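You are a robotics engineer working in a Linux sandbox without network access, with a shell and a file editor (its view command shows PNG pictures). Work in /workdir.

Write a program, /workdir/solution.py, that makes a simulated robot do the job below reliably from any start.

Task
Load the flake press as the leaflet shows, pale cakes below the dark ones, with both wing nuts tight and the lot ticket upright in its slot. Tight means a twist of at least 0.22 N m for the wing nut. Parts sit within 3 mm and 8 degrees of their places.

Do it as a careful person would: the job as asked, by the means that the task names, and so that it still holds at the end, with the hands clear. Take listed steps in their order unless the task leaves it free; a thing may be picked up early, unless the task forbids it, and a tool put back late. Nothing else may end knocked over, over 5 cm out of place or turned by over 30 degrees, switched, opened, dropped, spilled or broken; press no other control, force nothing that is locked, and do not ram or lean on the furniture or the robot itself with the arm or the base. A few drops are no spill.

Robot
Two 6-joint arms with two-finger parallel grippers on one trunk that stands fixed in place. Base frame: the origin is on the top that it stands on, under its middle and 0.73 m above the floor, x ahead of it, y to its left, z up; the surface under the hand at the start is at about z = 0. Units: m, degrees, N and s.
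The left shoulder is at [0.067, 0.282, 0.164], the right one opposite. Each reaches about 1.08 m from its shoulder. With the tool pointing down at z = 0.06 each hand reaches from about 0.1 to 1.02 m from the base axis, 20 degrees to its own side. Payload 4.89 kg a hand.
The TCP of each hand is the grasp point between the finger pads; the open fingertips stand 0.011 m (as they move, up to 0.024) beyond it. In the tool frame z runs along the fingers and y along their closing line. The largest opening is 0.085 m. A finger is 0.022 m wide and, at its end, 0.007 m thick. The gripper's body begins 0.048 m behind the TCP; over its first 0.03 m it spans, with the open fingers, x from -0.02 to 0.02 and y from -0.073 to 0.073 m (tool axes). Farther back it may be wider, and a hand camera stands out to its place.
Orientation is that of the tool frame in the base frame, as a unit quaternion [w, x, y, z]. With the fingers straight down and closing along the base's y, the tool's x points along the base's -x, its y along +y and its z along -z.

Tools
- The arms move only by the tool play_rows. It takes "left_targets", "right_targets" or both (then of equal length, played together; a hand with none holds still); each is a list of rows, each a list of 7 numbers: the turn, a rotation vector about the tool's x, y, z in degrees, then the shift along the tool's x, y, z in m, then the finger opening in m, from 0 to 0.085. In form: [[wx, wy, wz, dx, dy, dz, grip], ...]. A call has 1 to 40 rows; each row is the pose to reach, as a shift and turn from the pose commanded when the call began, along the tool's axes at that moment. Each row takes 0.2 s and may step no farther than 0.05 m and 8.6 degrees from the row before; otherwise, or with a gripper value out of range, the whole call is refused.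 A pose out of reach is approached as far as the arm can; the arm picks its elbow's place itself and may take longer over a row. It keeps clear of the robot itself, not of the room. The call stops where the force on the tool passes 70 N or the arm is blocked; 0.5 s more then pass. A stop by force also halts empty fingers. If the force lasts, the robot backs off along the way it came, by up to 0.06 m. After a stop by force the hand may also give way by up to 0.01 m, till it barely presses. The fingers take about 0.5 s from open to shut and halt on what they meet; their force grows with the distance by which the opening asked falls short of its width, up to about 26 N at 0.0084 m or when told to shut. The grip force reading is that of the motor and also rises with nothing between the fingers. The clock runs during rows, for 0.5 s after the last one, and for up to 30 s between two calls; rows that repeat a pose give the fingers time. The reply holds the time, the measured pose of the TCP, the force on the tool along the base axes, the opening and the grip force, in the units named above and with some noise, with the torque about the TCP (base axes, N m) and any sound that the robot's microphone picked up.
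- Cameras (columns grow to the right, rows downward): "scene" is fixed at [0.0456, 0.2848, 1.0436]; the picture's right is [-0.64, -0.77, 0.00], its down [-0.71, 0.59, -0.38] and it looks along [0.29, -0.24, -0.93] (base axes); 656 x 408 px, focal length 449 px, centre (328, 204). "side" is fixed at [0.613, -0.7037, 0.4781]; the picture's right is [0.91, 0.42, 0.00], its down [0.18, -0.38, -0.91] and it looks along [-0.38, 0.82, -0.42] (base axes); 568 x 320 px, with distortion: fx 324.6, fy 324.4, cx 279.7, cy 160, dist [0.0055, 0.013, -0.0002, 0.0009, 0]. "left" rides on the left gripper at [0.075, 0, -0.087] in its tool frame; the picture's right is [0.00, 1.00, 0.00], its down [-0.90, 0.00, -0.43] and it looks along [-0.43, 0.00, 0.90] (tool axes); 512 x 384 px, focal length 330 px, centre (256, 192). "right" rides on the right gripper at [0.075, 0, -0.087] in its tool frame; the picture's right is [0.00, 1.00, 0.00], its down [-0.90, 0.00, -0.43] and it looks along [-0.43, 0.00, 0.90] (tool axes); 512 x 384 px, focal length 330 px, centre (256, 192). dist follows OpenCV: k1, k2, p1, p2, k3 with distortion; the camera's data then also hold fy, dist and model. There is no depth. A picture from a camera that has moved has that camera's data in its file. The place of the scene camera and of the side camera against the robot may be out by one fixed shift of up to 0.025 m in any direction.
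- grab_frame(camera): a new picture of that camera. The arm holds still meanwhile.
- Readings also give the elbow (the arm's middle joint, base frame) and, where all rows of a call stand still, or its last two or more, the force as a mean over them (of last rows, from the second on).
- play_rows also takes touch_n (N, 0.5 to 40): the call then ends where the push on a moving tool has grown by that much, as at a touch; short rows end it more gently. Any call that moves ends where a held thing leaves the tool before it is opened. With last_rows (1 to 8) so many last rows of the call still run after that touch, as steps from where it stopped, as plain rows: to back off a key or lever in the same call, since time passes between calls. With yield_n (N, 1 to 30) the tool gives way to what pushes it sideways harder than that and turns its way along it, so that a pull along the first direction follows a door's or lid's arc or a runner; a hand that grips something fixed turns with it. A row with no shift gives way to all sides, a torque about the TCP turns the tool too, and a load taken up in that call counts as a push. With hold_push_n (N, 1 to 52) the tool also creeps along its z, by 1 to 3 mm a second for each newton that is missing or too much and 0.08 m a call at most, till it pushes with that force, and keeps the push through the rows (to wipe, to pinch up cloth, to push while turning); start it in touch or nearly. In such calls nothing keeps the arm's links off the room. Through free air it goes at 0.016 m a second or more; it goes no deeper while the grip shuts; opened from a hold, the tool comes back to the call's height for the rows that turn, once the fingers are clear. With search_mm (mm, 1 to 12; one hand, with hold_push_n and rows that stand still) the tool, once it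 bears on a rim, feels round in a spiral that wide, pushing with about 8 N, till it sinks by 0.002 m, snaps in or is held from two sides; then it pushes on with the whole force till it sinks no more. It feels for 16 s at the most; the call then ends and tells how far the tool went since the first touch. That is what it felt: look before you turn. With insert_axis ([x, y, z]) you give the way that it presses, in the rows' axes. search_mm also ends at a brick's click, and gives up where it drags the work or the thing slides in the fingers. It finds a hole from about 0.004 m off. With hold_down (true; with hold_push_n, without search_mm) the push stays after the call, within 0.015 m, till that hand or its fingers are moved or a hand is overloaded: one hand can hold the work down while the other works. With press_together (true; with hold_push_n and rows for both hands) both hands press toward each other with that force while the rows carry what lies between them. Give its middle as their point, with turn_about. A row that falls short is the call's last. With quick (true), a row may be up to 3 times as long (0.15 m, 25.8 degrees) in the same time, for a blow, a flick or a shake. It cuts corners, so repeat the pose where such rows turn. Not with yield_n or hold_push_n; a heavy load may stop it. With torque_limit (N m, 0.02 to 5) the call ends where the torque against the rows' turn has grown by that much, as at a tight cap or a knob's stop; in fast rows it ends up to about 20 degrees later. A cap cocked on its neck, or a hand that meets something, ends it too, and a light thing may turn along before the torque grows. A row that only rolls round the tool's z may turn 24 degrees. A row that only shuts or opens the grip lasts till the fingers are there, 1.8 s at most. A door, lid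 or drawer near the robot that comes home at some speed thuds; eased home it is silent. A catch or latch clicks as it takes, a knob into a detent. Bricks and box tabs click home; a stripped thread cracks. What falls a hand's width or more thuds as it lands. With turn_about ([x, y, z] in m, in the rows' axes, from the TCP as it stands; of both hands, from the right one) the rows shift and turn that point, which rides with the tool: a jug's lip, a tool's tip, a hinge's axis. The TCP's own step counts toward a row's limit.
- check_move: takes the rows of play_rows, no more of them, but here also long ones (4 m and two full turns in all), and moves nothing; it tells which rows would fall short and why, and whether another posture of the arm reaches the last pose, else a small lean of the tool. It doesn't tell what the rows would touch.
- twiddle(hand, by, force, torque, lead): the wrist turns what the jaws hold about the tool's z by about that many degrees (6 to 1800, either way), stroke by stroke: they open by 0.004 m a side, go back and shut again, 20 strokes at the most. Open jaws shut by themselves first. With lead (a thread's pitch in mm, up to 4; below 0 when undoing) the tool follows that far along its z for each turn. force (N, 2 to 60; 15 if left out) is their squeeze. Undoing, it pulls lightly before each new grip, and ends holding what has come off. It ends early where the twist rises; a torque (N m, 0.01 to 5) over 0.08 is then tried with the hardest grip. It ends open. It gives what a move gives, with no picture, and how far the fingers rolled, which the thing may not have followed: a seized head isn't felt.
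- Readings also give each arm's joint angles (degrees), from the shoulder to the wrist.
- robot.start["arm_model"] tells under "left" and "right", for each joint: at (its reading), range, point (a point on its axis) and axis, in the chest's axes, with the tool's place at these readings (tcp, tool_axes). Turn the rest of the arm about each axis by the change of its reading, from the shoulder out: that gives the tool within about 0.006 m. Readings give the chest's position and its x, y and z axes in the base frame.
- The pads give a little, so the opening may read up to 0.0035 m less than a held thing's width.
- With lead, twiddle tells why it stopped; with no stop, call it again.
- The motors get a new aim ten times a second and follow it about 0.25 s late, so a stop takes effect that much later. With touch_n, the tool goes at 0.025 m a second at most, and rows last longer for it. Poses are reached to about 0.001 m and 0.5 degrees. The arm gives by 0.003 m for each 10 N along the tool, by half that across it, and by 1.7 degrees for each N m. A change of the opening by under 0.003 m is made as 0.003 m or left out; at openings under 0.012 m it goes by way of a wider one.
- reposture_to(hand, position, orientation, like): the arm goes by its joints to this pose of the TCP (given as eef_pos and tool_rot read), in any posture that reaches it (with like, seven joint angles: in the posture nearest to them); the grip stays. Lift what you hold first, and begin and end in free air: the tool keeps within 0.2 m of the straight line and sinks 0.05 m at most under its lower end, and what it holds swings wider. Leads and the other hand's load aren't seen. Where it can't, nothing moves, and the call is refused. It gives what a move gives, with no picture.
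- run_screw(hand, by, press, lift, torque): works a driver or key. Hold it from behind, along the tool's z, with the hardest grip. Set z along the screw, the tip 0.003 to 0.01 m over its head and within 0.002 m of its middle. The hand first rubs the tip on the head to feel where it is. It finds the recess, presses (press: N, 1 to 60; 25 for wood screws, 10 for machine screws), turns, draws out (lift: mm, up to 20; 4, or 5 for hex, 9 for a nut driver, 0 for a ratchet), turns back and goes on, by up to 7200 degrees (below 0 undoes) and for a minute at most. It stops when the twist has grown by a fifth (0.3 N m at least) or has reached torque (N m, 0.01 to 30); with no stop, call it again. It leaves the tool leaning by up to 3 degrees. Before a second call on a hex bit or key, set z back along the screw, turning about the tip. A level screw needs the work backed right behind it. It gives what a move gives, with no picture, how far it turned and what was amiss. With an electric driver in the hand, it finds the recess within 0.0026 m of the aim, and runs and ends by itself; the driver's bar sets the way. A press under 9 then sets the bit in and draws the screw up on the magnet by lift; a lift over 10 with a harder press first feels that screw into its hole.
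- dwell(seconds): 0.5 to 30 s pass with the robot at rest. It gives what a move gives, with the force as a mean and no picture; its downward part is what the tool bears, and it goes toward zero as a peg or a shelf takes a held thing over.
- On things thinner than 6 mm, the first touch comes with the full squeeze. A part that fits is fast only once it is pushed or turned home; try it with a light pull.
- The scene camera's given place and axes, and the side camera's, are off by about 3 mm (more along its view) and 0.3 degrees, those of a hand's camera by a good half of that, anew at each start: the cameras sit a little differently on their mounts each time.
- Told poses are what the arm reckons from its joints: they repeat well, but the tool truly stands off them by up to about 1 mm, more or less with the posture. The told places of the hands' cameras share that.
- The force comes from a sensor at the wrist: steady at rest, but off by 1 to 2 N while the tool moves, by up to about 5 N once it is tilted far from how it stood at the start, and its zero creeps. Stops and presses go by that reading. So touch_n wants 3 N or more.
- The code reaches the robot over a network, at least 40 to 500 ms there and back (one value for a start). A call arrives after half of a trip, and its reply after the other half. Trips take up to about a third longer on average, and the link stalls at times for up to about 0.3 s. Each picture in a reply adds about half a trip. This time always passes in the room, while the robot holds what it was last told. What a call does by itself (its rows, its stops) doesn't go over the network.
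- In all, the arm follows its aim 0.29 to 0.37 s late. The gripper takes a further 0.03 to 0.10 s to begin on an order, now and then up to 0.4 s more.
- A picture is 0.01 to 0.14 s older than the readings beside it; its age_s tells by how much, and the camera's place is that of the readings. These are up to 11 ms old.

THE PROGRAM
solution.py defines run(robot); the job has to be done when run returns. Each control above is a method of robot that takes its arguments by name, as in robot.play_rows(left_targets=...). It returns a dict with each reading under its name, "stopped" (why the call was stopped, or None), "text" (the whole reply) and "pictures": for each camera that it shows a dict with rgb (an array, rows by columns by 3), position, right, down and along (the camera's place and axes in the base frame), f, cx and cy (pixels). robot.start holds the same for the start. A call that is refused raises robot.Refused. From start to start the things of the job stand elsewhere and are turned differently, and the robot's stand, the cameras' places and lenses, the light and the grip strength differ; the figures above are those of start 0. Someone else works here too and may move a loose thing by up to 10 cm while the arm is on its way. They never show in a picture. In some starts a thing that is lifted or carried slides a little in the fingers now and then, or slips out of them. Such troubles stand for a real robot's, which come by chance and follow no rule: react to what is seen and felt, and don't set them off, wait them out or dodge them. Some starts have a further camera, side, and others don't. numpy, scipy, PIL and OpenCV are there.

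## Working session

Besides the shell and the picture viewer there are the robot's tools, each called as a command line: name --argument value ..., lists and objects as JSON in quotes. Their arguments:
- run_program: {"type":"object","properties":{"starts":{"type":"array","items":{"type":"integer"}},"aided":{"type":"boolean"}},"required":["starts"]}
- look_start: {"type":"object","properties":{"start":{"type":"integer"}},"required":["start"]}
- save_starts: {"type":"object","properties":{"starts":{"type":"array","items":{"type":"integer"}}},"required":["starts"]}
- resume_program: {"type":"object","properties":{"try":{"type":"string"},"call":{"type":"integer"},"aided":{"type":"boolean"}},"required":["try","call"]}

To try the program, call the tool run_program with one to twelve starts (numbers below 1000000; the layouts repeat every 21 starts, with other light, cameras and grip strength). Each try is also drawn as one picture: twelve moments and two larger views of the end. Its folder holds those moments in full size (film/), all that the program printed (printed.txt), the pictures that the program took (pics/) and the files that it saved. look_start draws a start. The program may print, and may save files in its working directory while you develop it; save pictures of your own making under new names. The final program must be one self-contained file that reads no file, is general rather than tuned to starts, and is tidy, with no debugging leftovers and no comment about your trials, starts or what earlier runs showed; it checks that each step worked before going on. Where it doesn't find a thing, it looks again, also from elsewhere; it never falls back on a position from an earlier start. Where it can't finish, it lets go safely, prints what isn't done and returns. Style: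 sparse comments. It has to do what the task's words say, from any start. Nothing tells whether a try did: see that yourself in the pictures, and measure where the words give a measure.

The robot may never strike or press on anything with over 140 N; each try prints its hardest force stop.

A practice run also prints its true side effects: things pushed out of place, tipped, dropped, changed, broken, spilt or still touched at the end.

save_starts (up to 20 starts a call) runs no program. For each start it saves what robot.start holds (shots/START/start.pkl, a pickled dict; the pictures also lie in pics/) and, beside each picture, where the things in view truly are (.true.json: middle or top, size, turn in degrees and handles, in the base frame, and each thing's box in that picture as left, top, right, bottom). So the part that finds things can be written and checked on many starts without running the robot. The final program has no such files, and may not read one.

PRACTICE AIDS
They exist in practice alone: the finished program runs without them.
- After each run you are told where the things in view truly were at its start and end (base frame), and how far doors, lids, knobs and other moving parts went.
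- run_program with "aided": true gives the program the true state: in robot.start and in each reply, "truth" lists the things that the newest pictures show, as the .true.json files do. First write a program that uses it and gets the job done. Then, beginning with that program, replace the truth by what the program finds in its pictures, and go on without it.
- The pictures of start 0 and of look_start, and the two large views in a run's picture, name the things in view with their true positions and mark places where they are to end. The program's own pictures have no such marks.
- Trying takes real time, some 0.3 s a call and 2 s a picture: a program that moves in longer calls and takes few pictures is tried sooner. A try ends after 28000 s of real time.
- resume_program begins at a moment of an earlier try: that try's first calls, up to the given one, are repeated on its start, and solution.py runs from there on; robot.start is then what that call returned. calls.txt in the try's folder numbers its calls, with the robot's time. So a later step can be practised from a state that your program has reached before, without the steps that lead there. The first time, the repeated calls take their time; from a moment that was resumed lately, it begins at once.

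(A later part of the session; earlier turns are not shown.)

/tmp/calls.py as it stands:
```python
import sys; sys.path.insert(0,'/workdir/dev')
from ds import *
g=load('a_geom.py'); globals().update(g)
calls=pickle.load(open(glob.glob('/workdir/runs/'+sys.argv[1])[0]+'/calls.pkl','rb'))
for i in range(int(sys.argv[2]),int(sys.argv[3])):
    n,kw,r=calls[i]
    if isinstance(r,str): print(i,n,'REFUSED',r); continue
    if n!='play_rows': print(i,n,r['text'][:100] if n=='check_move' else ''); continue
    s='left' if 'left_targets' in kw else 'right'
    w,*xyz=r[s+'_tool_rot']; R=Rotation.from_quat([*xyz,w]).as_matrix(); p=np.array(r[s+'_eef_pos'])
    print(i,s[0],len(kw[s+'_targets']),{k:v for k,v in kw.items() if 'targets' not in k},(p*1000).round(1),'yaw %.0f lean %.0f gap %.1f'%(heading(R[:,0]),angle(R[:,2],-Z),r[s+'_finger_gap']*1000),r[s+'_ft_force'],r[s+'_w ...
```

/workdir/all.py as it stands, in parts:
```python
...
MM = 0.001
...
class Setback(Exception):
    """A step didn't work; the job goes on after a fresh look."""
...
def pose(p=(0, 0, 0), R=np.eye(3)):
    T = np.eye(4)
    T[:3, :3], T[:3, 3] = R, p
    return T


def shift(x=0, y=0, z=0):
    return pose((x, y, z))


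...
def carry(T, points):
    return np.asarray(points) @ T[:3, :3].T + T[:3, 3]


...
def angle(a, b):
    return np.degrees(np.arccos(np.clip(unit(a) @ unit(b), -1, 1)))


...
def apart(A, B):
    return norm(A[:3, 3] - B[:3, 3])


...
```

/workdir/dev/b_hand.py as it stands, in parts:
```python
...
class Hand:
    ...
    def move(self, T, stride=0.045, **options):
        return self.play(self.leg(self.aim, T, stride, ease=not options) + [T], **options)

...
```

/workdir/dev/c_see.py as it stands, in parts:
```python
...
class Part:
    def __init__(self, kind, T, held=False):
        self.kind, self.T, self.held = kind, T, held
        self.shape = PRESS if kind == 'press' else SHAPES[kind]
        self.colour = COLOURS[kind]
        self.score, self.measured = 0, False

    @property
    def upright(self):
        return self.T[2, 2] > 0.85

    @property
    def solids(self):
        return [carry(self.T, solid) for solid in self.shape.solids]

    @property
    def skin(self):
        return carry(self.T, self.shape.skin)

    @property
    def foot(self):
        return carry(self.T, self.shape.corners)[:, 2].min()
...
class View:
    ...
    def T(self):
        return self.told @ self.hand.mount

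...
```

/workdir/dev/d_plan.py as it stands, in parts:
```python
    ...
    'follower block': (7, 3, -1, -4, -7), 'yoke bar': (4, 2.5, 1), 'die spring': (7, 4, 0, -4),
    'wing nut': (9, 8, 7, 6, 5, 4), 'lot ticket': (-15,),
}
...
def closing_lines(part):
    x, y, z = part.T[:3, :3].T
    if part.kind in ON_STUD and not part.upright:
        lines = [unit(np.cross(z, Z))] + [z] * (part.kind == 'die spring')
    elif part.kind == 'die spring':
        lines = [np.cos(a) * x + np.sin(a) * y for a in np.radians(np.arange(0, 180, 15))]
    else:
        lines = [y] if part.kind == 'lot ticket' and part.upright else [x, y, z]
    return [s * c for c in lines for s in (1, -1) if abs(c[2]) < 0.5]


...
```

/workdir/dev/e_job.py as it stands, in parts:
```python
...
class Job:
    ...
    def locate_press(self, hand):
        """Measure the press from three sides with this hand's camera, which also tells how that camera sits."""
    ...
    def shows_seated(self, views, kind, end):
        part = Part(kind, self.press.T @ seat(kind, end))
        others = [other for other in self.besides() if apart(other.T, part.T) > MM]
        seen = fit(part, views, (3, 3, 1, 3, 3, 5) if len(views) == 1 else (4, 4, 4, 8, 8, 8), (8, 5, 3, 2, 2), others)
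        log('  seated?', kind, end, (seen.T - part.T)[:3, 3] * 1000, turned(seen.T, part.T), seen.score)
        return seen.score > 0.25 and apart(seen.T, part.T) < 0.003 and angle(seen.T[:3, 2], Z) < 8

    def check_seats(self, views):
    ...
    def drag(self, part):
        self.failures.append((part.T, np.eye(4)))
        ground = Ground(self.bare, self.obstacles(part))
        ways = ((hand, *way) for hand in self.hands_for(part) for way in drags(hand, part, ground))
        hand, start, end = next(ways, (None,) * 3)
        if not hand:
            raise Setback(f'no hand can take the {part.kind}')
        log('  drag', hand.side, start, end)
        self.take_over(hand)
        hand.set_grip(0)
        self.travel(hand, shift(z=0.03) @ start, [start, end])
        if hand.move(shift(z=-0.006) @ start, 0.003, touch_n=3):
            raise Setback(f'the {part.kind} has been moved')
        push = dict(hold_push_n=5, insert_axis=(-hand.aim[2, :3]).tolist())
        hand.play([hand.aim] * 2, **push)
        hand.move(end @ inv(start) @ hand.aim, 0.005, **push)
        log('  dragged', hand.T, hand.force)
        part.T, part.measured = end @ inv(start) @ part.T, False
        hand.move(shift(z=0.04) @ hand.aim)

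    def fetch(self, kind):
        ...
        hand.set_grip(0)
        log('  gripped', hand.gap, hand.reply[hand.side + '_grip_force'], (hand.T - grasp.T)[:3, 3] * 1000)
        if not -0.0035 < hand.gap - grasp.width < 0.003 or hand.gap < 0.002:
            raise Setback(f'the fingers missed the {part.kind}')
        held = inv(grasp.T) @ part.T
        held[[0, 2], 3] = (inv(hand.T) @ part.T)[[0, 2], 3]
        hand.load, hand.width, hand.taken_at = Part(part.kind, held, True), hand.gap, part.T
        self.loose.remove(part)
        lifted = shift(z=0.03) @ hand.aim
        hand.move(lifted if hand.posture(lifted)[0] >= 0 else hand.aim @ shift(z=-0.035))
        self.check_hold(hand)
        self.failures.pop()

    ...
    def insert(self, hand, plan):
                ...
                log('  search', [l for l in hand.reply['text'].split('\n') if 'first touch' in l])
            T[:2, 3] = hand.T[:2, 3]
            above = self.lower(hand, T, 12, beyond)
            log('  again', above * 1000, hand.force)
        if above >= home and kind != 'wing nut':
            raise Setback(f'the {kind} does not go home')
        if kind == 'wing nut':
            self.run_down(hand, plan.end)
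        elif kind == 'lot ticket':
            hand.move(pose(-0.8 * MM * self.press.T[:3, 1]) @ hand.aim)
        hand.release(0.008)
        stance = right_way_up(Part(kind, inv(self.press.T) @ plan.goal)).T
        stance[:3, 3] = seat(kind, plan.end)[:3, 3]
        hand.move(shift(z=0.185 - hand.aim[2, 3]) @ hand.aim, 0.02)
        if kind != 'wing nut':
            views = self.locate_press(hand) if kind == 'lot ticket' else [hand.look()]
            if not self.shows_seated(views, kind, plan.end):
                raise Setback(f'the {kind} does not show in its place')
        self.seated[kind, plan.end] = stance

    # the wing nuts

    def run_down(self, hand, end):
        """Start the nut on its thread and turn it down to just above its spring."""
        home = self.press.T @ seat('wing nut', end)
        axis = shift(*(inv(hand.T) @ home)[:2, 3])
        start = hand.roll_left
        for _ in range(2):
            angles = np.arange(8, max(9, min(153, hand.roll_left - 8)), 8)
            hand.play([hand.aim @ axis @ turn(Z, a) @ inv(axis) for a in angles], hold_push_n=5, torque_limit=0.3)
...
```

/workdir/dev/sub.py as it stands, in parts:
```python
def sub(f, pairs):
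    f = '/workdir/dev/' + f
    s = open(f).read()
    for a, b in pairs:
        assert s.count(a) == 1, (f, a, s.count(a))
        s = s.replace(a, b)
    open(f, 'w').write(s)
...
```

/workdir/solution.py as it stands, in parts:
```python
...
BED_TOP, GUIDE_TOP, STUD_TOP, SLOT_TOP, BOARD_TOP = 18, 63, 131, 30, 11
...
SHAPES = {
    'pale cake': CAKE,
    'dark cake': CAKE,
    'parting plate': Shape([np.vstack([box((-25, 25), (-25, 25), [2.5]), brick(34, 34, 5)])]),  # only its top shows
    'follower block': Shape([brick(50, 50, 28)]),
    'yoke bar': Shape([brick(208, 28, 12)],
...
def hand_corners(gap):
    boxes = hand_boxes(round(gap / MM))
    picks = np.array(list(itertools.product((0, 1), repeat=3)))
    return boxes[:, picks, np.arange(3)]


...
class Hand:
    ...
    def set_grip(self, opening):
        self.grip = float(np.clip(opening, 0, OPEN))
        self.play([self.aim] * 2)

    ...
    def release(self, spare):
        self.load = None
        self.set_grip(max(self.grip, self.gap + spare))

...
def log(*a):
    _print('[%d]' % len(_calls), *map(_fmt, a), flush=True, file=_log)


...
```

```bash
cd /workdir/runs; for r in 036_* 037_*; do n=$(grep -E "lowered" $r/log.txt | tail -1 | sed 's/^\[\([0-9]*\)\].*/\1/'); echo "== $r $(grep -E 'seated\? lot' $r/log.txt | head -1 | cut -c28-)"; python3 /tmp/calls.py $r $((n-1)) $((n+2)) | cut -c1-130; done
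```

```text
== 036_start231 0 [0.0, 0.5, 0.3] 0.5763 0.7673
836 r 4 {'touch_n': 3} [263.2  55.5  89.3] yaw 156 lean 0 gap 3.9 [1.3, -0.6, 1.0] [0.11, 0.2, 0.0] 
837 r 3 {} [263.2  55.5  89.4] yaw 156 lean 0 gap 3.9 [1.5, -0.7, 0.8] [0.1, 0.22, 0.0] 
838 r 2 {} [263.2  55.5  89.3] yaw 156 lean 0 gap 12.1 [1.4, -0.3, 0.8] [0.07, 0.19, 0.01] 
== 036_start232 0 [0.2, -0.4, 0.8] 0.6224 0.722
736 r 4 {'touch_n': 3} [306.4 -63.5  89. ] yaw 166 lean 0 gap 4.0 [0.3, 0.2, -0.1] [-0.03, 0.06, -0.03] 
737 r 3 {} [306.5 -63.5  89. ] yaw 166 lean 0 gap 4.0 [0.2, 0.3, 0.0] [-0.04, 0.05, -0.03] 
738 r 2 {} [306.4 -64.2  89.4] yaw 166 lean 0 gap 12.0 [-1.2, 0.6, 0.8] [-0.05, 0.0, -0.03] 
== 036_start236 0 [1.1, 1.1, 0.1] 5.477 0
845 r 5 {'touch_n': 3} [245.1 -37.3  89.3] yaw 154 lean 0 gap 4.0 [0.2, -1.0, 0.3] [0.17, 0.05, 0.03] 
846 r 3 {} [245.2 -37.8  89.4] yaw 154 lean 1 gap 4.0 [0.0, 1.8, 0.8] [0.2, 0.13, 0.03] 
847 r 2 {} [245.2 -37.7  89.4] yaw 154 lean 0 gap 12.0 [0.3, -0.7, 0.5] [0.09, 0.07, 0.02] 
== 036_start237 0 [-0.2, 0.1, 0.6] 0.3961 0.7488
818 r 4 {'touch_n': 3} [299.6 -63.4  88.1] yaw -90 lean 0 gap 4.0 [-0.1, -0.2, -0.2] [0.03, -0.04, 0.02] 
819 r 3 {} [299.1 -64.1  88.3] yaw -90 lean 0 gap 4.0 [0.5, -0.1, 0.2] [0.02, -0.05, 0.03] 
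820 r 2 {} [298.6 -64.2  89.1] yaw -90 lean 0 gap 11.6 [-1.2, -0.1, 2.8] [0.01, -0.02, -0.03] 
== 036_start239 0 [-0.1, 0.9, -6.3] 3.78 0
888 l 4 {'touch_n': 3} [289.5 132.3  89.1] yaw 173 lean 0 gap 4.0 [-0.1, 0.1, 2.0] [-0.17, 0.06, 0.01] 
889 l 3 {} [289.3 132.7  89.2] yaw 173 lean 1 gap 4.0 [-0.2, -2.3, 1.9] [-0.26, -0.03, 0.02] 
890 l 2 {} [289.4 132.6  89.9] yaw 173 lean 0 gap 11.9 [-0.9, 1.0, 3.7] [-0.21, -0.06, 0.02] 
== 036_start240 0 [-0.3, 0.2, -0.1] 0.2165 0.5458
855 r 5 {'touch_n': 3} [288.8  92.4  89. ] yaw -159 lean 0 gap 4.0 [1.1, -1.0, 0.1] [0.15, 0.12, 0.02] 
856 r 3 {} [288.7  92.8  89. ] yaw -159 lean 0 gap 4.0 [1.7, -1.2, -0.3] [0.18, 0.07, 0.01] 
857 r 2 {} [288.5  92.7  89.3] yaw -159 lean 0 gap 11.9 [0.4, -1.6, 2.4] [0.13, 0.1, 0.0] 
== 037_start233 0 [1.7, 0.6, 1.4] 6.478 0.5902
760 r 5 {'touch_n': 3} [355.1 -53.7  89.7] yaw -149 lean 0 gap 4.0 [0.2, 0.6, 0.6] [0.18, 0.01, 0.0] 
761 r 3 {} [355.1 -54.   89.7] yaw -149 lean 0 gap 4.0 [0.8, 2.2, -0.1] [0.23, -0.04, 0.0] 
762 r 2 {} [354.8 -55.2  89.6] yaw -149 lean 0 gap 12.0 [-0.1, -0.6, -0.2] [0.1, 0.0, 0.01] 
== 037_start234 0 [-3.0, 1.8, 4.9] 8.782 0.7209
720 r 5 {'touch_n': 3} [287.4  18.7  89.1] yaw 157 lean 0 gap 4.0 [0.1, 0.3, 0.5] [0.0, 0.02, -0.01] 
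721 r 3 {} [287.3  19.4  89.2] yaw 157 lean 0 gap 4.0 [-0.4, -1.8, 0.5] [-0.12, 0.02, 0.0] 
722 r 2 {} [287.3  19.4  89.2] yaw 157 lean 0 gap 12.1 [0.2, 0.0, 0.3] [0.06, 0.02, -0.02] 
== 037_start235 0 [0.3, -0.5, 0.9] 0.5918 0.6197
915 r 4 {'touch_n': 3} [358.8 144.4  88.5] yaw 175 lean 0 gap 4.1 [0.8, 0.2, 0.0] [0.05, 0.09, 0.04] 
916 r 3 {} [358.8 144.4  88.5] yaw 175 lean 0 gap 4.1 [0.9, 0.2, -0.1] [0.05, 0.1, 0.05] 
917 r 2 {} [358.9 144.8  88.7] yaw 175 lean 0 gap 11.9 [0.3, -0.1, 0.3] [0.04, 0.04, 0.04] 
== 037_start238 0 [0.1, -0.4, 0.2] 0.3896 0.7143
761 r 5 {'touch_n': 3} [340.5  39.3  88.8] yaw -160 lean 0 gap 4.0 [0.5, -0.2, 0.8] [0.02, 0.08, 0.02] 
762 r 3 {} [340.7  38.2  88.7] yaw -160 lean 0 gap 4.0 [0.5, 1.0, 0.3] [-0.01, 0.16, 0.01] 
763 r 2 {} [340.6  38.1  89.1] yaw -160 lean 0 gap 12.0 [-0.3, -0.7, 1.6] [0.03, 0.07, 0.01] 
== 037_start241 0 [0.6, -0.2, 0.1] 1.793 0.6484
767 r 5 {'touch_n': 3} [300.8 -64.9  89.1] yaw -161 lean 0 gap 4.0 [0.2, 0.1, 0.1] [-0.02, 0.04, 0.02] 
768 r 3 {} [300.8 -64.9  89.1] yaw -161 lean 0 gap 4.0 [0.1, -0.1, 0.3] [0.0, 0.02, 0.01] 
769 r 2 {} [300.8 -65.8  89.4] yaw -161 lean 0 gap 11.9 [0.4, 0.2, 1.1] [0.03, 0.05, 0.02] 
== 037_start242 0 [0.5, -0.3, -0.4] 0.9508 0.5885
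728 r 5 {'touch_n': 3} [262.8  28.8  88.9] yaw -161 lean 0 gap 4.0 [-0.3, -0.1, 0.0] [0.05, -0.04, -0.01] 
729 r 3 {} [262.8  28.8  88.9] yaw -161 lean 0 gap 4.0 [-0.4, -0.4, 0.1] [0.1, -0.05, -0.01] 
730 r 2 {} [262.6  29.8  89.6] yaw -161 lean 0 gap 12.1 [-0.9, -0.7, 2.5] [0.01, -0.04, -0.02] 
== 037_start243 0 [0.2, -0.5, 0.4] 0.9409 0.5287
729 r 5 {'touch_n': 3} [280.9  76.2  88.9] yaw 179 lean 0 gap 4.0 [-0.2, -0.5, 0.7] [0.07, -0.02, 0.01] 
730 r 3 {} [280.7  75.7  88.9] yaw 179 lean 0 gap 4.0 [0.5, 0.1, 0.8] [0.07, 0.08, 0.01] 
731 r 2 {} [280.6  75.8  89.3] yaw 179 lean 0 gap 12.0 [0.0, -0.3, 2.4] [0.15, 0.08, 0.0] 
```

```bash
cd /workdir/dev && cp -r /workdir/dev /tmp/dev_bak7 && cat mk.py z_faults.py z_debug.py sub.py build.sh; cat c_find.py | sed -n 120,234p
```

```text
"""mk.py 'FAULTS dict' 'where tuple' seed [run call]: debug build with injected drops and a preset state"""
import sys, os, pickle, numpy as np
os.system('/workdir/dev/build.sh')
s = '\nFAULTS, WHERE, SEED = %s, %s, %s\n' % tuple(sys.argv[1:4]) + open('/workdir/dev/z_faults.py').read()
if len(sys.argv) > 4:
    l = [l for l in pickle.load(open(f'/workdir/runs/{sys.argv[4]}/looks.pkl', 'rb')) if l['call'] >= int(sys.argv[5])][0]
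    s += f'''

_init2 = Job.__init__


def _preset(self, robot):
    _init2(self, robot)
    self.press = Part('press', np.array({l['press'].tolist()}))
    self.seated = {{k: np.array(T) for k, T in { {k: T.tolist() for k, T in l['seated'].items()} }.items()}}
    self.stands = [np.array(p) for p in {[p.round(4).tolist() for p in l['stands']]}]
    self.nut_holds = {{end: seat(kind, end) @ shift(z=0.019) @ DOWN for kind, end in self.seated if kind == 'wing nut'}}
    self.tight = {len(l['seated']) == 13}


Job.__init__ = _preset
'''
open('/workdir/solution.py', 'a').write(s)


_follow, _rng = Hand.follow, []


def _faulty_follow(self, stops):
    import sys
    if not _rng:
        _rng.append(np.random.default_rng(int(1e4 * np.abs(self.robot.start['right_eef_pos']).sum()) + SEED))
    rng = _rng[0]
    if self.load and FAULTS.get(self.load.kind) and sys._getframe(3).f_code.co_name == 'deliver':
        FAULTS[self.load.kind] -= 1
        path = [T for A, B in zip(stops, stops[1:]) for T in self.leg(A, B, ease=True)]
        cut = max(1, int(len(path) * rng.uniform(*WHERE)))
        self.play(path[:cut])
        log('!! INJECTED DROP', self.load.kind, self.T[:3, 3] * 1000)
        self.grip = min(OPEN, self.gap + 0.02)
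        self.play([T for B in path[cut:cut + 2][-1:] for T in self.leg(self.aim, B)] or [self.aim] * 2)
        self.set_grip(0)
        _jobs[0].injected = True
        return False
    return _follow(self, stops)


Hand.follow = _faulty_follow
MOST_SETBACKS, MOST_MOVES = 5 + 2 * max(FAULTS.values()), 30 + 15 * max(FAULTS.values())


import pickle, traceback


def _fmt(a):
    if isinstance(a, np.ndarray) and a.shape == (4, 4):
        return '<%s yaw %.1f tilt %.1f>' % (_fmt(a[:3, 3] * 1000), heading(a[:3, 0]), angle(a[:3, 2], Z))
    if isinstance(a, np.ndarray):
        return str(a.round(1).tolist())
    if isinstance(a, (list, tuple)):
        return '(' + ' '.join(map(_fmt, a)) + ')'
    return '%.4g' % a if isinstance(a, float) else str(a)


_calls = []


def log(*a):
    _print('[%d]' % len(_calls), *map(_fmt, a), flush=True, file=_log)


_print, _log = print, open('log.txt', 'w')


def print(*a):
    log('!!', *a)
    _print('[%d]' % len(_calls), *a)


class _Recorder:
    def __init__(self, robot):
        self._robot, self.Refused, self.start = robot, robot.Refused, robot.start

    def __getattr__(self, name):
        def call(**kw):
            try:
                r = getattr(self._robot, name)(**kw)
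            except self.Refused as e:
                _calls.append((name, kw, str(e)))
                raise
            slim = dict(r)
            slim['pictures'] = {k: dict(p, rgb=cv2.imencode('.png', p['rgb'])[1]) for k, p in r.get('pictures', {}).items()}
            _calls.append((name, kw, slim))
            if r.get('stopped') and 'as much as was asked' not in r['stopped'] or 'out of reach' in r['text'] and name != 'check_move':
                log('  STOP', r.get('stopped') or r['text'][:200])
            for line in r['text'].split('\n'):
                if 'sound' in line or 'heard' in line:
                    log('  SOUND', line)
            return r
        return call


_run = run


def run(robot):
    try:
        _run(_Recorder(robot))
    except Exception:
        print(traceback.format_exc())
    pickle.dump([(n, kw, r if isinstance(r, str) else dict(r, pictures=None)) for n, kw, r in _calls], open('calls.pkl', 'wb'))
    pickle.dump(_looks, open('looks.pkl', 'wb'))


_looks, _jobs = [], []
_look, _init = Hand.look, Job.__init__


def _new_init(self, robot):
    _init(self, robot)
    _jobs.append(self)


def _new_look(self):
    import sys
    view, job = _look(self), _jobs[0]
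    f = sys._getframe(1)
    while f.f_code.co_name.startswith('<'):
        f = f.f_back
    part = f.f_locals.get('part')
    _looks.append(dict(call=len(_calls), tag=f.f_code.co_name, side=self.side, T=self.T, gap=self.gap, mount=self.mount.copy(), cast=self.cast,
                       load=self.load and (self.load.kind, self.load.T.copy()), press=job.press and job.press.T, seated=dict(job.seated),
                       part=(part.kind, part.T) if isinstance(part, Part) else None,
                       stands=job.stands, boards=job.boards, leaflet=job.leaflet, bare=job.bare,
                       loose=[(p.kind, p.T) for p in job.loose], pic=_calls[-1][2]['pictures'][self.side]))
    truth = _calls[-1][2].get('truth')
    if truth and self.load:
        p = (self.T @ self.load.T)[:3, 3]
        t = min((t for t in truth if 'centre' in t), key=lambda t: norm(t['centre'] - p))
        log('  TRUE hold', t['name'], self.T[:3, :3].T @ (t['centre'] - p) * 1000, 'tilt', t.get('tilt'))
    return view


Hand.look, Job.__init__ = _new_look, _new_init
def sub(f, pairs):
    f = '/workdir/dev/' + f
    s = open(f).read()
    for a, b in pairs:
        assert s.count(a) == 1, (f, a, s.count(a))
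        s = s.replace(a, b)
    open(f, 'w').write(s)
def between(f, a, b, new):
    f = '/workdir/dev/' + f
    s = open(f).read()
    i = s.index(a); j = s.index(b, i) if b else len(s)
    open(f, 'w').write(s[:i] + new + s[j:])
#!/bin/bash
cd /workdir/dev
if [ "$1" = final ]; then
  cat a_geom.py b_hand.py c_see.py c_find.py d_plan.py e_job.py | grep -v -E '^\s*log\(|# dev$' > ../solution.py
else
  cat a_geom.py b_hand.py c_see.py c_find.py d_plan.py e_job.py z_debug.py > ../solution.py
fi
python3 -m py_compile ../solution.py && wc -l ../solution.py
    propped = any(touches(part, other) for other in others)
    part.score -= 0.1 if propped else 0.2 if abs(drop) < slack * MM else 0.25
    if abs(drop) < slack * MM:
        return max(part, fit(part.at(shift(z=drop) @ T), views, FLAT, (5, 3, 2, 2), others), key=lambda part: part.score)
    return part


def height_seen(colour, view, pixel, views):
    """The height at which the ray through this pixel has this colour in all views."""
    heights = np.arange(0, 0.15, 0.002)
    ray = np.array([view.point(pixel, z) for z in heights])
    agreement = np.prod([0.05 + np.where(v.sees(v.project(ray)), sample(v.tint(colour), v.project(ray)[None])[0], 0.5)
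                         for v in views], axis=0)
    return np.average(heights, weights=agreement ** 2)


def recognise(kinds, view, pixels, views, others, floor):
    """The part that best explains what this view shows at one of these pixels."""
    views = [v for v in views if v.sees(v.project(view.point(pixels[0], 0.02)))]
    reach = 8 if view.T[2, 3] > 0.35 else 14
    guesses = []
    for kind, pixel in itertools.product(kinds, pixels):
        ground = floor(view.point(pixel, 0.02)[None])[0]
        aloft = height_seen(COLOURS[kind], view, pixel, views)
        for height in [0] + [aloft] * int(aloft > ground + SHAPES[kind].size.min() / 2 + 0.012):
            tries = [Part(kind, pose(view.point(pixel, max(height, ground - Part(kind, R).foot))) @ R) for R in resting(kind)]
            tries = [fit(part, [view], FLAT, (reach, reach * 0.6), others) for part in tries]
            guesses += sorted(tries, key=lambda part: -part.score)[:7 if kind == 'wing nut' else 3]
    best = max(part.score for part in guesses)
    guesses = [fit(part, views, LOOSE, (reach, reach * 0.7, 5, 4, 3, 2, 2), others) for part in guesses if part.score > best - 0.3]
    guesses = [right_way_up(part) for part in guesses if -0.008 < part.foot < 0.14]
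    guesses = [settle(part, views, others) for part in guesses]
    return max(guesses, key=lambda part: part.score + 0.04 * part.upright, default=None)


def scrutinise(part, views, others, floor):
    """The best account of a part that is seen from close by, whether it lies as was thought or tilted otherwise."""
    def refit(T):
        return settle(right_way_up(fit(part.at(T), views, LOOSE, (14, 10, 7, 5, 4, 3, 2, 2), others)), views, others)

    def merit(seen):
        return seen.score + 0.5 * np.mean([edge_share(seen, view, others) for view in views])

    first = refit(part.T)
    if first.score > 0.7 and merit(first) > 1.05 and first.T[2, 2] > 0.99:
        return first
    rivals = [refit(first.T @ turn(axis, tilt)) for axis in (X, Y, Z) for tilt in (-22, 22)]
    rivals.append(recognise([part.kind], views[0], [views[0].project(part.T[:3, 3])], views, others, floor) or first)
    best = max(rivals, key=merit)
    return best if merit(best) > merit(first) + 0.04 else first


def blobs(view, mask):
    """Patches of a mask that are the size of a part or two: (rank, pixels at their middle, the patch)."""
    count, labels, stats, middles = cv2.connectedComponentsWithStats(mask)
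    hidden = cv2.dilate(np.pad(view.blind, 1, constant_values=1), np.ones((7, 7), np.uint8))[1:-1, 1:-1]
    depth = cv2.distanceTransform(mask, cv2.DIST_L2, 3)
    for i in range(1, count):
        area = stats[i, cv2.CC_STAT_AREA] * (view.T[2, 3] / view.f) ** 2
        if 0.00009 < area < 0.013 and stats[i, cv2.CC_STAT_AREA] > 20:
            patch = labels == i
            thickest = np.array(np.unravel_index((depth * patch).argmax(), mask.shape)[::-1], float)
            yield area * (0.3 if hidden[patch].any() else 1), [middles[i]] + [thickest] * int(norm(thickest - middles[i]) > 8), patch


def cloth(view):
    """Where a view from above shows more blue in one piece than two springs would."""
    blue = cv2.morphologyEx((view.tint('blue') > 0.5).astype(np.uint8), cv2.MORPH_CLOSE, np.ones((11, 11), np.uint8))
    _, labels, stats, _ = cv2.connectedComponentsWithStats(blue)
    large = stats[:, cv2.CC_STAT_AREA] * (view.T[2, 3] / view.f) ** 2 > 0.003
    return cv2.dilate(blue * large[labels], np.ones((9, 9), np.uint8))


def find_parts(views, kinds, known, floor):
    """All parts of these kinds that the views show besides the known ones."""
    found = []
    for colour in dict.fromkeys(COLOURS[kind] for kind in kinds):
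        masks = [cv2.morphologyEx((view.tint(colour) > 0.5).astype(np.uint8), cv2.MORPH_CLOSE, np.ones((3, 3), np.uint8))
                 * (1 - view.blind) for view in views]
        fresh = [part for part in known if part.colour == colour]
        for _ in range(30):
            for (view, mask), part in itertools.product(zip(views, masks), fresh):
                above = [solid for other in known if other.foot > part.T[2, 3] for solid in other.solids]
                mask[view.cover(part.solids, 3) > view.cover(above, -2)] = 0
            spots = [(*blob, view, mask) for view, mask in zip(views, masks) for blob in blobs(view, mask)
                     if on_bench(view.point(blob[1][0], 0.02))]
            if not spots:
                break
            _, pixels, patch, view, mask = max(spots, key=lambda spot: spot[0])
            part = recognise([k for k in kinds if COLOURS[k] == colour], view, pixels, views, known + found, floor)
            fresh = [part] if part and part.score > SURE and not any(overlap(part, p) for p in known + found) else []
            found += fresh
            if not fresh:
                mask[patch] = 0
    return sorted(found, key=lambda part: -part.score)


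def on_bench(point):
    return 0.04 < point[0] < 0.66 and abs(point[1]) < 0.64


def overlap(part, other):
    return other.kind != 'press' and (np.abs(carry(inv(other.T), part.T[:3, 3])) < other.shape.size / 2).all()


def stand_under(part):
    """Points of the pedestal or the holder that a plate or the ticket is laid out on."""
    if part.kind == 'parting plate' and part.foot > (BOARD_TOP + 5) * MM:
        half, top = (13, 13), part.foot
    elif part.kind == 'lot ticket' and part.upright:
        half, top = (19, 8), part.foot + 0.012
    else:
        return []
    grid = box(*(np.linspace(-h, h, 10) for h in half), [0]) * MM
    return carry(shift(*part.T[:2, 3], top) @ turn(Z, heading(part.T[:3, 0])), grid)
```

```bash
cd /workdir/dev && python3 - <<'E'
from sub import sub
sub('d_plan.py', [("'lot ticket': (-15,),", "'lot ticket': (-15, -17.5, -19, -20.5),")])
sub('c_see.py', [("""    @property
    def solids(self):
        return [carry(self.T, solid)""", """    @property
    def slotted(self):
        return self.kind == 'lot ticket' and self.upright

    @property
    def solids(self):
        return [carry(self.T, solid)"""),
 ("    if part.kind == 'lot ticket' and part.upright:\n        seen &= (points[:, 2] > -0.012) | part.held  # its foot may be in a slot\n",
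  "    if part.slotted and not part.held:\n        seen &= points[:, 2] > -0.012\n")])
sub('c_find.py', [("    elif part.kind == 'lot ticket' and part.upright:\n", "    elif part.slotted:\n")])
sub('d_plan.py', [("[y] if part.kind == 'lot ticket' and part.upright else", "[y] if part.slotted else")])
sub('e_job.py', [("""        elif kind == 'lot ticket':
            hand.move(pose(-0.8 * MM * self.press.T[:3, 1]) @ hand.aim)
""", ""),
 ("""        return seen.score > 0.25 and apart(seen.T, part.T) < 0.003 and angle(seen.T[:3, 2], Z) < 8
""", """        offset, tilt = (0.0022, 5) if kind == 'lot ticket' else (0.003, 8)  # the ticket can wedge in its slot
        return seen.score > 0.25 and apart(seen.T, part.T) < offset and angle(seen.T[:3, 2], Z) < tilt
"""),
 ("        if not hand:\n            raise Setback(f'no hand can take the {part.kind}')", "        if not hand or part.slotted:\n            raise Setback(f'no hand can take the {part.kind}')"),
 ("lifted = shift(z=0.03) @ hand.aim", "lifted = pose(0.03 * (part.T[:3, 2] if part.slotted else Z)) @ hand.aim"),
])
E
grep -n "'lot ticket' and" *.py; python3 mk.py "{'x':0}" "(0.3,1.0)" 0 037_start234 723
```

```text
c_see.py:27:        return self.kind == 'lot ticket' and self.upright
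d_plan.py:71:        pointed = part.kind in ON_STUD or part.kind == 'lot ticket' and width > 0.01
e_job.py:257:        if thought.kind == 'lot ticket' and hand.width < 0.01:
1713 ../solution.py
```

resume_program --try "037_start234" --call 723

```text
start 234: the program ran to its end; ended at 1490 s after 27 calls; force stops 0; side effects: none; picture: runs/038_start234/film.png
truly, at the start (base frame, m): press bed middle [0.275, -0.016, 0.065], turned 157.0 degrees; pale leaf cake middle [0.205, 0.318, 0.019], turned -15.0 degrees; dark leaf cake middle [0.315, 0.3, 0.019], turned -95.0 degrees; parting plate middle [0.312, -0.185, 0.023], turned -90.0 degrees; follower block middle [0.397, 0.3, 0.025], turned -90.0 degrees; die spring middle [0.326, 0.152, 0.024], turned 75.0 degrees; pale leaf cake middle [0.202, 0.164, 0.019], turned 135.0 degrees; dark leaf cake middle [0.315, 0.215, 0.019], turned -85.0 degrees; parting plate middle [0.312, -0.27, 0.023], turned -90.0 degrees; follower block middle [0.397, 0.215, 0.025], turned -90.0 degrees; die spring middle [0.217, 0.231, 0.024], turned 151.0 degrees; yoke bar middle [0.4, -0.25, 0.017], turned -90.0 degrees; lot ticket middle [0.315, -0.335, 0.036], turned 180.0 degrees; wing nut middle [0.233, -0.19, 0.022], turned 90.0 degrees; wing nut middle [0.237, -0.322, 0.022], turned -39.0 degrees; flake press leaflet middle [0.594, 0.049, 0.133], turned -85.0 degrees
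truly, at the end (base frame, m): press bed middle [0.286, -0.04, 0.065], turned 150.0 degrees; pale leaf cake middle [0.255, -0.022, 0.026], turned -30.0 degrees; dark leaf cake middle [0.318, -0.058, 0.047], turned -119.0 degrees; parting plate middle [0.255, -0.021, 0.036], turned -120.0 degrees; follower block middle [0.318, -0.058, 0.069], turned -120.0 degrees; die spring middle [0.208, 0.003, 0.108], turned 34.0 degrees; pale leaf cake middle [0.317, -0.057, 0.026], turned -30.0 degrees; dark leaf cake middle [0.255, -0.023, 0.047], turned -120.0 degrees; parting plate middle [0.317, -0.057, 0.036], turned 150.0 degrees; follower block middle [0.255, -0.023, 0.069], turned -119.0 degrees; die spring middle [0.364, -0.084, 0.108], turned 125.0 degrees; yoke bar middle [0.286, -0.04, 0.089], turned 150.0 degrees; lot ticket middle [0.305, -0.007, 0.043], turned 150.0 degrees; wing nut middle [0.209, 0.004, 0.131], turned 162.0 degrees; wing nut middle [0.364, -0.084, 0.131], turned 96.0 degrees; filter flannel middle [0.425, -0.503, 0.02], its own corners [[0.413, -0.508, 0.001], [0.348, -0.59, 0.01], [0.378, -0.591, 0.041], [0.547, -0.441, 0.001]], 26% lying open
[27] The press is loaded.
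```

```bash
cd /workdir/runs; cat 038_start234/log.txt | cut -c1-220; grep -n "press " 037_start234/log.txt | grep -v check | cut -c1-150; sed -n 720,760p 038_start234/calls.txt | cut -c1-200 | head -20
```

```text
[25] press right 3 <[284.5, -39.7, 0.0] yaw 150.3 tilt 0.0> 0.7156 [1.1, 0.1, -1.9, -0.2, -0.1, -0.1]
[25]   seated? lot ticket 0 [0.4, -0.4, -0.2] 0.4799 0.6931
[25] survey ()
[27] !! The press is loaded.
1:[25] press right 3 <[273.4, -16.3, -0.0] yaw 157.0 tilt 0.0> 0.8153 [0.9, 0.2, -2.2, -0.2, -0.1, -0.1]
6:[36] press left 3 <[274.6, -16.4, 0.0] yaw 157.1 tilt 0.0> 0.8444 [0.2, -0.9, -0.4, 0.1, 0.0, 0.0]
36:[121] press right 3 <[273.3, -16.1, 0.0] yaw 157.0 tilt 0.0> 0.6698 [0.9, 0.2, -2.2, -0.2, -0.1, -0.1]
57:[182] press left 3 <[274.7, -16.6, 0.0] yaw 157.1 tilt 0.0> 0.8156 [0.2, -0.9, -0.4, 0.1, 0.0, 0.0]
98:[293] press right 3 <[273.4, -16.2, 0.0] yaw 157.0 tilt 0.0> 0.7814 [0.9, 0.2, -2.2, -0.2, -0.1, -0.1]
109:[329] press left 3 <[274.4, -16.3, 0.0] yaw 157.1 tilt 0.0> 0.7547 [0.2, -0.9, -0.4, 0.1, 0.0, 0.0]
130:[390] press right 3 <[273.6, -16.1, 0.0] yaw 157.0 tilt 0.0> 0.7678 [0.9, 0.2, -2.2, -0.2, -0.1, -0.1]
177:[699] press right 3 <[272.0, -15.8, 0.0] yaw 156.6 tilt 0.0> 0.7471 [0.9, 0.2, -2.2, -0.2, -0.1, -0.1]
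186:[733] press right 3 <[271.9, -15.8, 0.0] yaw 156.6 tilt 0.0> 0.7095 [0.9, 0.2, -2.2, -0.2, -0.1, -0.1]
189:[757] press left 3 <[273.1, -15.9, 0.0] yaw 156.8 tilt 0.0> 0.7242 [0.2, -0.9, -0.4, 0.1, 0.0, 0.0]
201:[820] press right 3 <[271.9, -15.7, 0.0] yaw 156.6 tilt 0.0> 0.6984 [0.9, 0.2, -2.2, -0.2, -0.1, -0.1]
204:[822] !! The press is loaded.
720 1438.1 s play_rows
721 1440.2 s play_rows
722 1441.8 s play_rows
723 1443.5 s play_rows
724 1445.1 s play_rows
725 1450.2 s play_rows
726 1450.6 s check_move
727 1452.8 s play_rows
728 1453.2 s grab_frame
729 1453.8 s check_move
730 1456.4 s play_rows
731 1456.8 s grab_frame
732 1457.4 s check_move
733 1460.4 s play_rows
734 1460.8 s check_move
735 1463.1 s play_rows
736 1463.5 s grab_frame
737 1464.0 s check_move
738 1466.7 s play_rows
739 1467.2 s grab_frame
```

View /workdir/runs/038_start234/film.png

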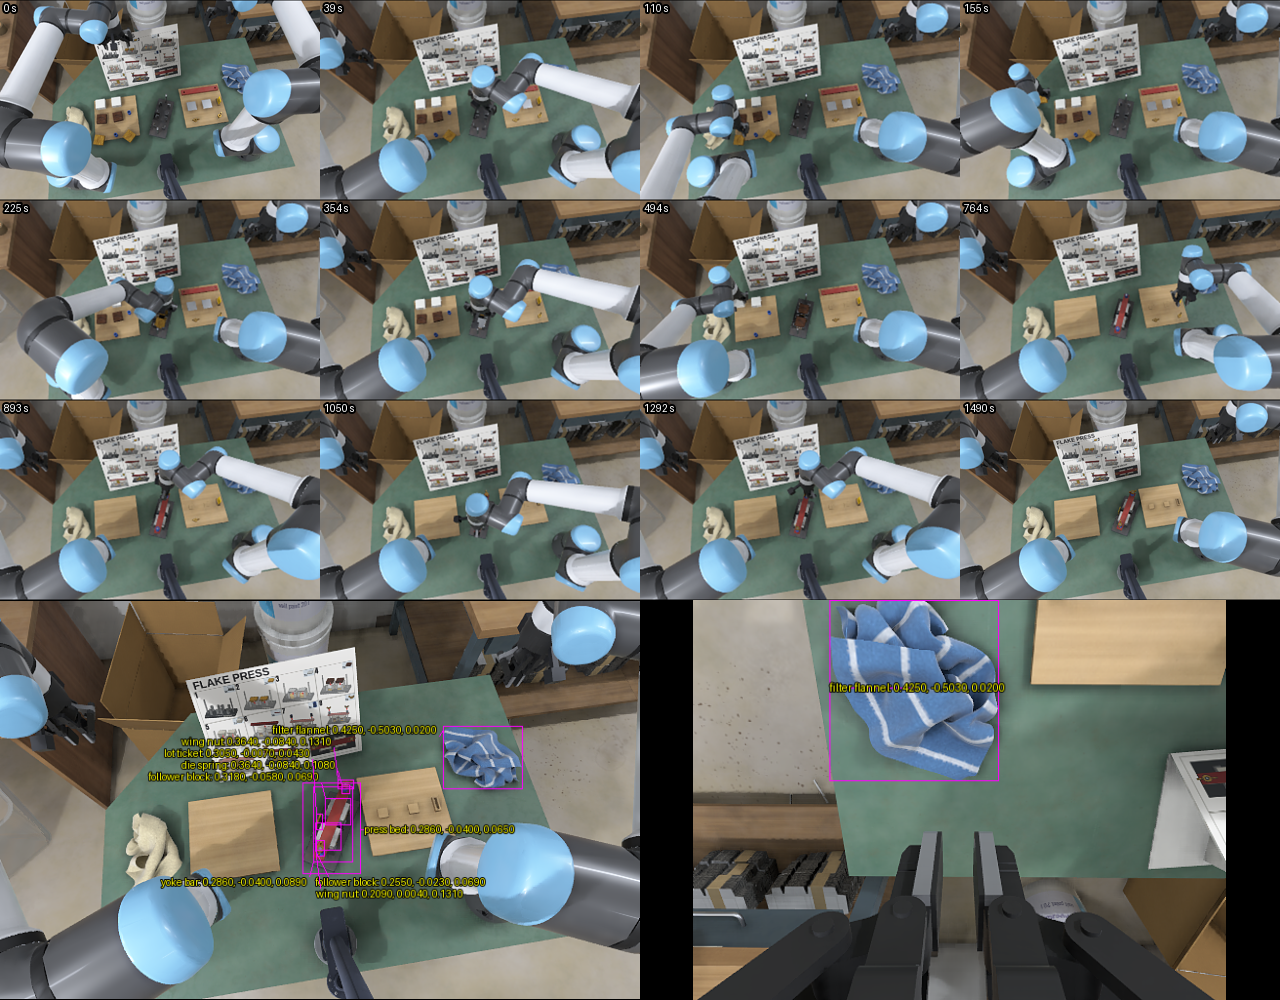

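resume_program --try "037_start234" --call 724

```text
start 234: the program ran to its end; ended at 1603 s after 77 calls; force stops 0; side effects: none; picture: runs/039_start234/film.png
truly, at the start (base frame, m): press bed middle [0.275, -0.016, 0.065], turned 157.0 degrees; pale leaf cake middle [0.205, 0.318, 0.019], turned -15.0 degrees; dark leaf cake middle [0.315, 0.3, 0.019], turned -95.0 degrees; parting plate middle [0.312, -0.185, 0.023], turned -90.0 degrees; follower block middle [0.397, 0.3, 0.025], turned -90.0 degrees; die spring middle [0.326, 0.152, 0.024], turned 75.0 degrees; pale leaf cake middle [0.202, 0.164, 0.019], turned 135.0 degrees; dark leaf cake middle [0.315, 0.215, 0.019], turned -85.0 degrees; parting plate middle [0.312, -0.27, 0.023], turned -90.0 degrees; follower block middle [0.397, 0.215, 0.025], turned -90.0 degrees; die spring middle [0.217, 0.231, 0.024], turned 151.0 degrees; yoke bar middle [0.4, -0.25, 0.017], turned -90.0 degrees; lot ticket middle [0.315, -0.335, 0.036], turned 180.0 degrees; wing nut middle [0.233, -0.19, 0.022], turned 90.0 degrees; wing nut middle [0.237, -0.322, 0.022], turned -39.0 degrees; flake press leaflet middle [0.594, 0.049, 0.133], turned -85.0 degrees
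truly, at the end (base frame, m): press bed middle [0.273, -0.016, 0.065], turned 157.0 degrees; pale leaf cake middle [0.241, -0.002, 0.026], turned -23.0 degrees; dark leaf cake middle [0.307, -0.031, 0.047], turned -113.0 degrees; parting plate middle [0.24, -0.001, 0.036], turned -113.0 degrees; follower block middle [0.307, -0.03, 0.069], turned -114.0 degrees; die spring middle [0.192, 0.019, 0.108], turned 40.0 degrees; pale leaf cake middle [0.307, -0.03, 0.026], turned -23.0 degrees; dark leaf cake middle [0.24, -0.002, 0.047], turned -114.0 degrees; follower block middle [0.241, -0.002, 0.069], turned -113.0 degrees; die spring middle [0.355, -0.051, 0.108], turned 131.0 degrees; yoke bar middle [0.273, -0.015, 0.089], turned 157.0 degrees; lot ticket middle [0.288, 0.019, 0.043], turned 157.0 degrees; wing nut middle [0.192, 0.019, 0.131], turned 167.0 degrees; wing nut middle [0.355, -0.051, 0.131], turned 101.0 degrees; filter flannel middle [0.425, -0.503, 0.02], its own corners [[0.413, -0.508, 0.001], [0.348, -0.59, 0.01], [0.378, -0.591, 0.041], [0.547, -0.441, 0.001]], 26% lying open; muslin middle [0.313, 0.44, 0.022], its own corners [[0.32, 0.476, 0.001], [0.413, 0.472, 0.02], [0.249, 0.44, 0.042], [0.179, 0.456, 0.005]], 20% lying open
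[49] Setback: the lot ticket has been moved.
[77] The press is loaded.
```

```bash
cd /workdir/runs; cat 039_start234/log.txt | cut -c1-220
```

```text
[25] press right 3 <[272.0, -15.8, 0.0] yaw 156.6 tilt 0.0> 0.7137 [0.9, 0.0, -2.0, -0.2, -0.1, -0.0]
[25]   seated? lot ticket 0 [-2.8, 1.9, 4.3] 8.934 0.7027
[25] survey ((lot ticket <[285.9, 21.0, 51.7] yaw 154.7 tilt 8.5> 0.5723))
[25] == lot ticket None
[36] press left 3 <[273.1, -15.8, 0.0] yaw 156.8 tilt 0.0> 0.7529 [0.6, -0.8, -0.1, 0.1, -0.0, -0.0]
[45]   inspect 3 <[284.5, 21.5, 52.6] yaw 158.2 tilt 8.9> 0.5433
[45]   top [0.2, -0.0, -1.0]
[45] == lot ticket None
[45]   drag left <[284.5, 21.5, 103.9] yaw 90.0 tilt 180.0> <[336.4, 51.5, 103.9] yaw 90.0 tilt 180.0>
[49] !! Setback: the lot ticket has been moved.
[75] press right 3 <[271.8, -15.7, 0.0] yaw 156.6 tilt 0.0> 0.7443 [0.9, 0.0, -2.0, -0.2, -0.1, -0.0]
[75]   seated? lot ticket 0 [-0.7, 0.0, -0.3] 0.6218 0.47
[75] survey ()
[77] !! The press is loaded.
```

```bash
cd /workdir/runs; python3 /tmp/calls.py 039_start234 45 51 | cut -c1-200; python3 /tmp/calls.py 037_start234 768 773 | cut -c1-200
```

```text
45 l 2 {} [277.1  21.1 150.2] yaw 180 lean 5 gap 0.0 [-0.3, 0.4, -1.2] [-0.06, -0.05, -0.03] 
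46 check_move every row is in reach
47 l 14 {} [284.   21.2 133.4] yaw 90 lean 0 gap 0.0 [0.0, 0.1, -0.4] [-0.03, 0.0, -0.01] 
48 l 13 {'touch_n': 3} [284.6  21.7  98.1] yaw 90 lean 0 gap 0.0 [0.1, 0.3, -0.7] [-0.05, 0.01, -0.01] 
49 l 2 {} [284.7  21.6  98.2] yaw 90 lean 0 gap 7.7 [0.7, 0.4, -0.1] [-0.08, -0.04, 0.0] 
50 l 3 {} [283.9  21.9 138.4] yaw 90 lean 0 gap 8.1 [-0.2, 0.0, -1.0] [0.0, -0.04, -0.02] 
768 l 6 {} [284.2  20.1 129. ] yaw -150 lean 0 gap 0.0 [-0.3, 0.3, -0.4] [-0.05, -0.05, -0.01] 
769 l 13 {'touch_n': 3} [284.9  19.6  96.8] yaw -150 lean 0 gap 0.0 [0.1, 0.3, -0.9] [-0.04, -0.01, -0.01] stopped in row 13 (left hand): the force on the tool changed by as much as was asked; the 
770 l 2 {'hold_push_n': 5, 'insert_axis': [-0.006312440827115703, 0.0003779066570557067, 0.9999800049387801]} [285.3  19.   94.4] yaw -150 lean 0 gap 0.0 [1.2, -0.3, 3.2] [-0.02, -0.13, -0.02] 
771 l 14 {'hold_push_n': 5, 'insert_axis': [-0.006312440827115703, 0.0003779066570557067, 0.9999800049387801]} [327.3  61.5  74.3] yaw -150 lean 0 gap 0.0 [0.0, 0.3, -0.3] [-0.04, 0.0, -0.01] 
772 l 3 {} [327.2  61.5 114.7] yaw -150 lean 0 gap 0.0 [-0.3, 0.3, -0.8] [-0.06, -0.05, -0.03] 
```

```bash
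cd /workdir/dev && python3 - <<'E'
from sub import sub
sub('e_job.py', [("""        offset, tilt = (0.0022, 5) if kind == 'lot ticket' else (0.003, 8)  # the ticket can wedge in its slot
        return seen.score > 0.25 and apart(seen.T, part.T) < offset and angle(seen.T[:3, 2], Z) < tilt
""", """        return seen.score > 0.25 and apart(seen.T, part.T) < 0.003 and angle(seen.T[:3, 2], Z) < 8
"""),
("""        hand.release(0.008)
        stance =""", """        hand.release(0.008)
        if kind == 'lot ticket':
            self.tap_home(hand)
        stance ="""),
("""    # the wing nuts
""", """    def tap_home(self, hand):
        \"\"\"The ticket falls the last bit and can wedge in its slot; the shut fingertips free it.\"\"\"
        hand.move(shift(z=0.02) @ hand.aim)
        hand.set_grip(0)
        tips = carry(hand.aim, hand_corners(0)[:2])[..., 2].min()
        hand.move(shift(z=BED_TOP * MM + SHAPES['lot ticket'].size[2] - tips) @ hand.aim, 0.002, touch_n=3)
        log('  tapped', hand.T, hand.force)

    # the wing nuts
""")])
E
cat > /tmp/hook2.py <<'E'


def _work(self):
    hand = min(self.hands, key=lambda h: h.T[2, 3])
    self.active = hand
    self.tap_home(hand)
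    hand.move(shift(z=0.185 - hand.aim[2, 3]) @ hand.aim, 0.02)
    self.shows_seated(self.locate_press(hand), 'lot ticket', 0)


Job.work = _work
E
python3 mk.py "{'x':0}" "(0.3,1.0)" 0 037_start233 763; cat /tmp/hook2.py >> ../solution.py
```

```text
1722 ../solution.py
```

resume_program --try "037_start233" --call 763

```text
start 233: the program ran to its end; ended at 1466 s after 15 calls; force stops 0; side effects: none; picture: runs/040_start233/film.png
truly, at the start (base frame, m): press bed middle [0.335, -0.021, 0.065], turned 32.0 degrees; pale leaf cake middle [0.233, 0.319, 0.019], turned 114.0 degrees; dark leaf cake middle [0.315, 0.3, 0.019], turned -95.0 degrees; parting plate middle [0.312, -0.185, 0.023], turned -90.0 degrees; follower block middle [0.397, 0.3, 0.025], turned -90.0 degrees; die spring middle [0.22, 0.122, 0.024], turned -151.0 degrees; pale leaf cake middle [0.222, 0.218, 0.019], turned -118.0 degrees; dark leaf cake middle [0.315, 0.215, 0.019], turned -85.0 degrees; parting plate middle [0.312, -0.27, 0.023], turned -90.0 degrees; follower block middle [0.428, 0.223, 0.025], turned 167.0 degrees; die spring middle [0.386, 0.133, 0.024], turned 3.0 degrees; yoke bar middle [0.4, -0.25, 0.017], turned -90.0 degrees; lot ticket middle [0.315, -0.335, 0.036], turned 180.0 degrees; wing nut middle [0.21, -0.205, 0.022], turned 175.0 degrees; wing nut middle [0.215, -0.249, 0.022], turned 53.0 degrees; flake press leaflet middle [0.61, -0.024, 0.133], turned -92.0 degrees
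truly, at the end (base frame, m): press bed middle [0.335, -0.022, 0.065], turned 31.0 degrees; pale leaf cake middle [0.305, -0.041, 0.026], turned -149.0 degrees; dark leaf cake middle [0.367, -0.003, 0.047], turned -59.0 degrees; parting plate middle [0.306, -0.041, 0.036], turned -59.0 degrees; follower block middle [0.366, -0.003, 0.069], turned -59.0 degrees; die spring middle [0.412, 0.025, 0.108], turned -136.0 degrees; pale leaf cake middle [0.367, -0.003, 0.026], turned 121.0 degrees; dark leaf cake middle [0.305, -0.041, 0.047], turned -59.0 degrees; parting plate middle [0.367, -0.003, 0.036], turned -149.0 degrees; follower block middle [0.305, -0.041, 0.069], turned -149.0 degrees; die spring middle [0.26, -0.069, 0.108], turned -32.0 degrees; yoke bar middle [0.336, -0.022, 0.089], turned 31.0 degrees; lot ticket middle [0.355, -0.054, 0.043], turned -149.0 degrees; wing nut middle [0.412, 0.024, 0.131], turned 10.0 degrees; wing nut middle [0.259, -0.068, 0.131], turned 80.0 degrees; filter flannel middle [0.425, -0.503, 0.02], its own corners [[0.413, -0.508, 0.001], [0.348, -0.59, 0.01], [0.378, -0.591, 0.041], [0.547, -0.441, 0.001]], 26% lying open
[15] Not done: 1 x lot ticket not in place
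```

```bash
cd /workdir/runs; cat 040_start233/log.txt | cut -c1-220; python3 /tmp/calls.py 040_start233 0 4 | cut -c1-200; cd ../dev; python3 mk.py "{'x':0}" "(0.3,1.0)" 0 037_start234 723; cat /tmp/hook2.py >> ../solution.py
```

```text
[3]   tapped <[355.0, -55.2, 91.9] yaw -148.8 tilt 179.8> [0.0, -0.1, 1.2]
[13] press right 3 <[335.5, -22.1, 0.0] yaw 31.2 tilt 0.0> 0.741 [-0.6, 1.4, 0.5, -0.0, -0.0, -0.0]
[13]   seated? lot ticket 0 [-0.2, -0.2, -0.3] 0.5016 0.6597
[15] !! Not done: 1 x lot ticket not in place
0 r 3 {} [355.  -55.2 109.4] yaw -149 lean 0 gap 12.0 [0.0, -0.5, -0.5] [0.08, 0.01, -0.02] 
1 r 2 {} [355.  -55.2 109.3] yaw -149 lean 0 gap 0.0 [-0.1, -0.3, -0.2] [0.06, -0.01, -0.02] 
2 r 10 {'touch_n': 3} [355.  -55.2  91.9] yaw -149 lean 0 gap 0.0 [0.0, -0.1, 1.2] [0.03, 0.02, 0.01] 
3 r 8 {} [355.6 -55.2 184.3] yaw -149 lean 0 gap 0.0 [-0.1, -0.1, -1.1] [0.03, 0.0, -0.02] 
1722 ../solution.py
```

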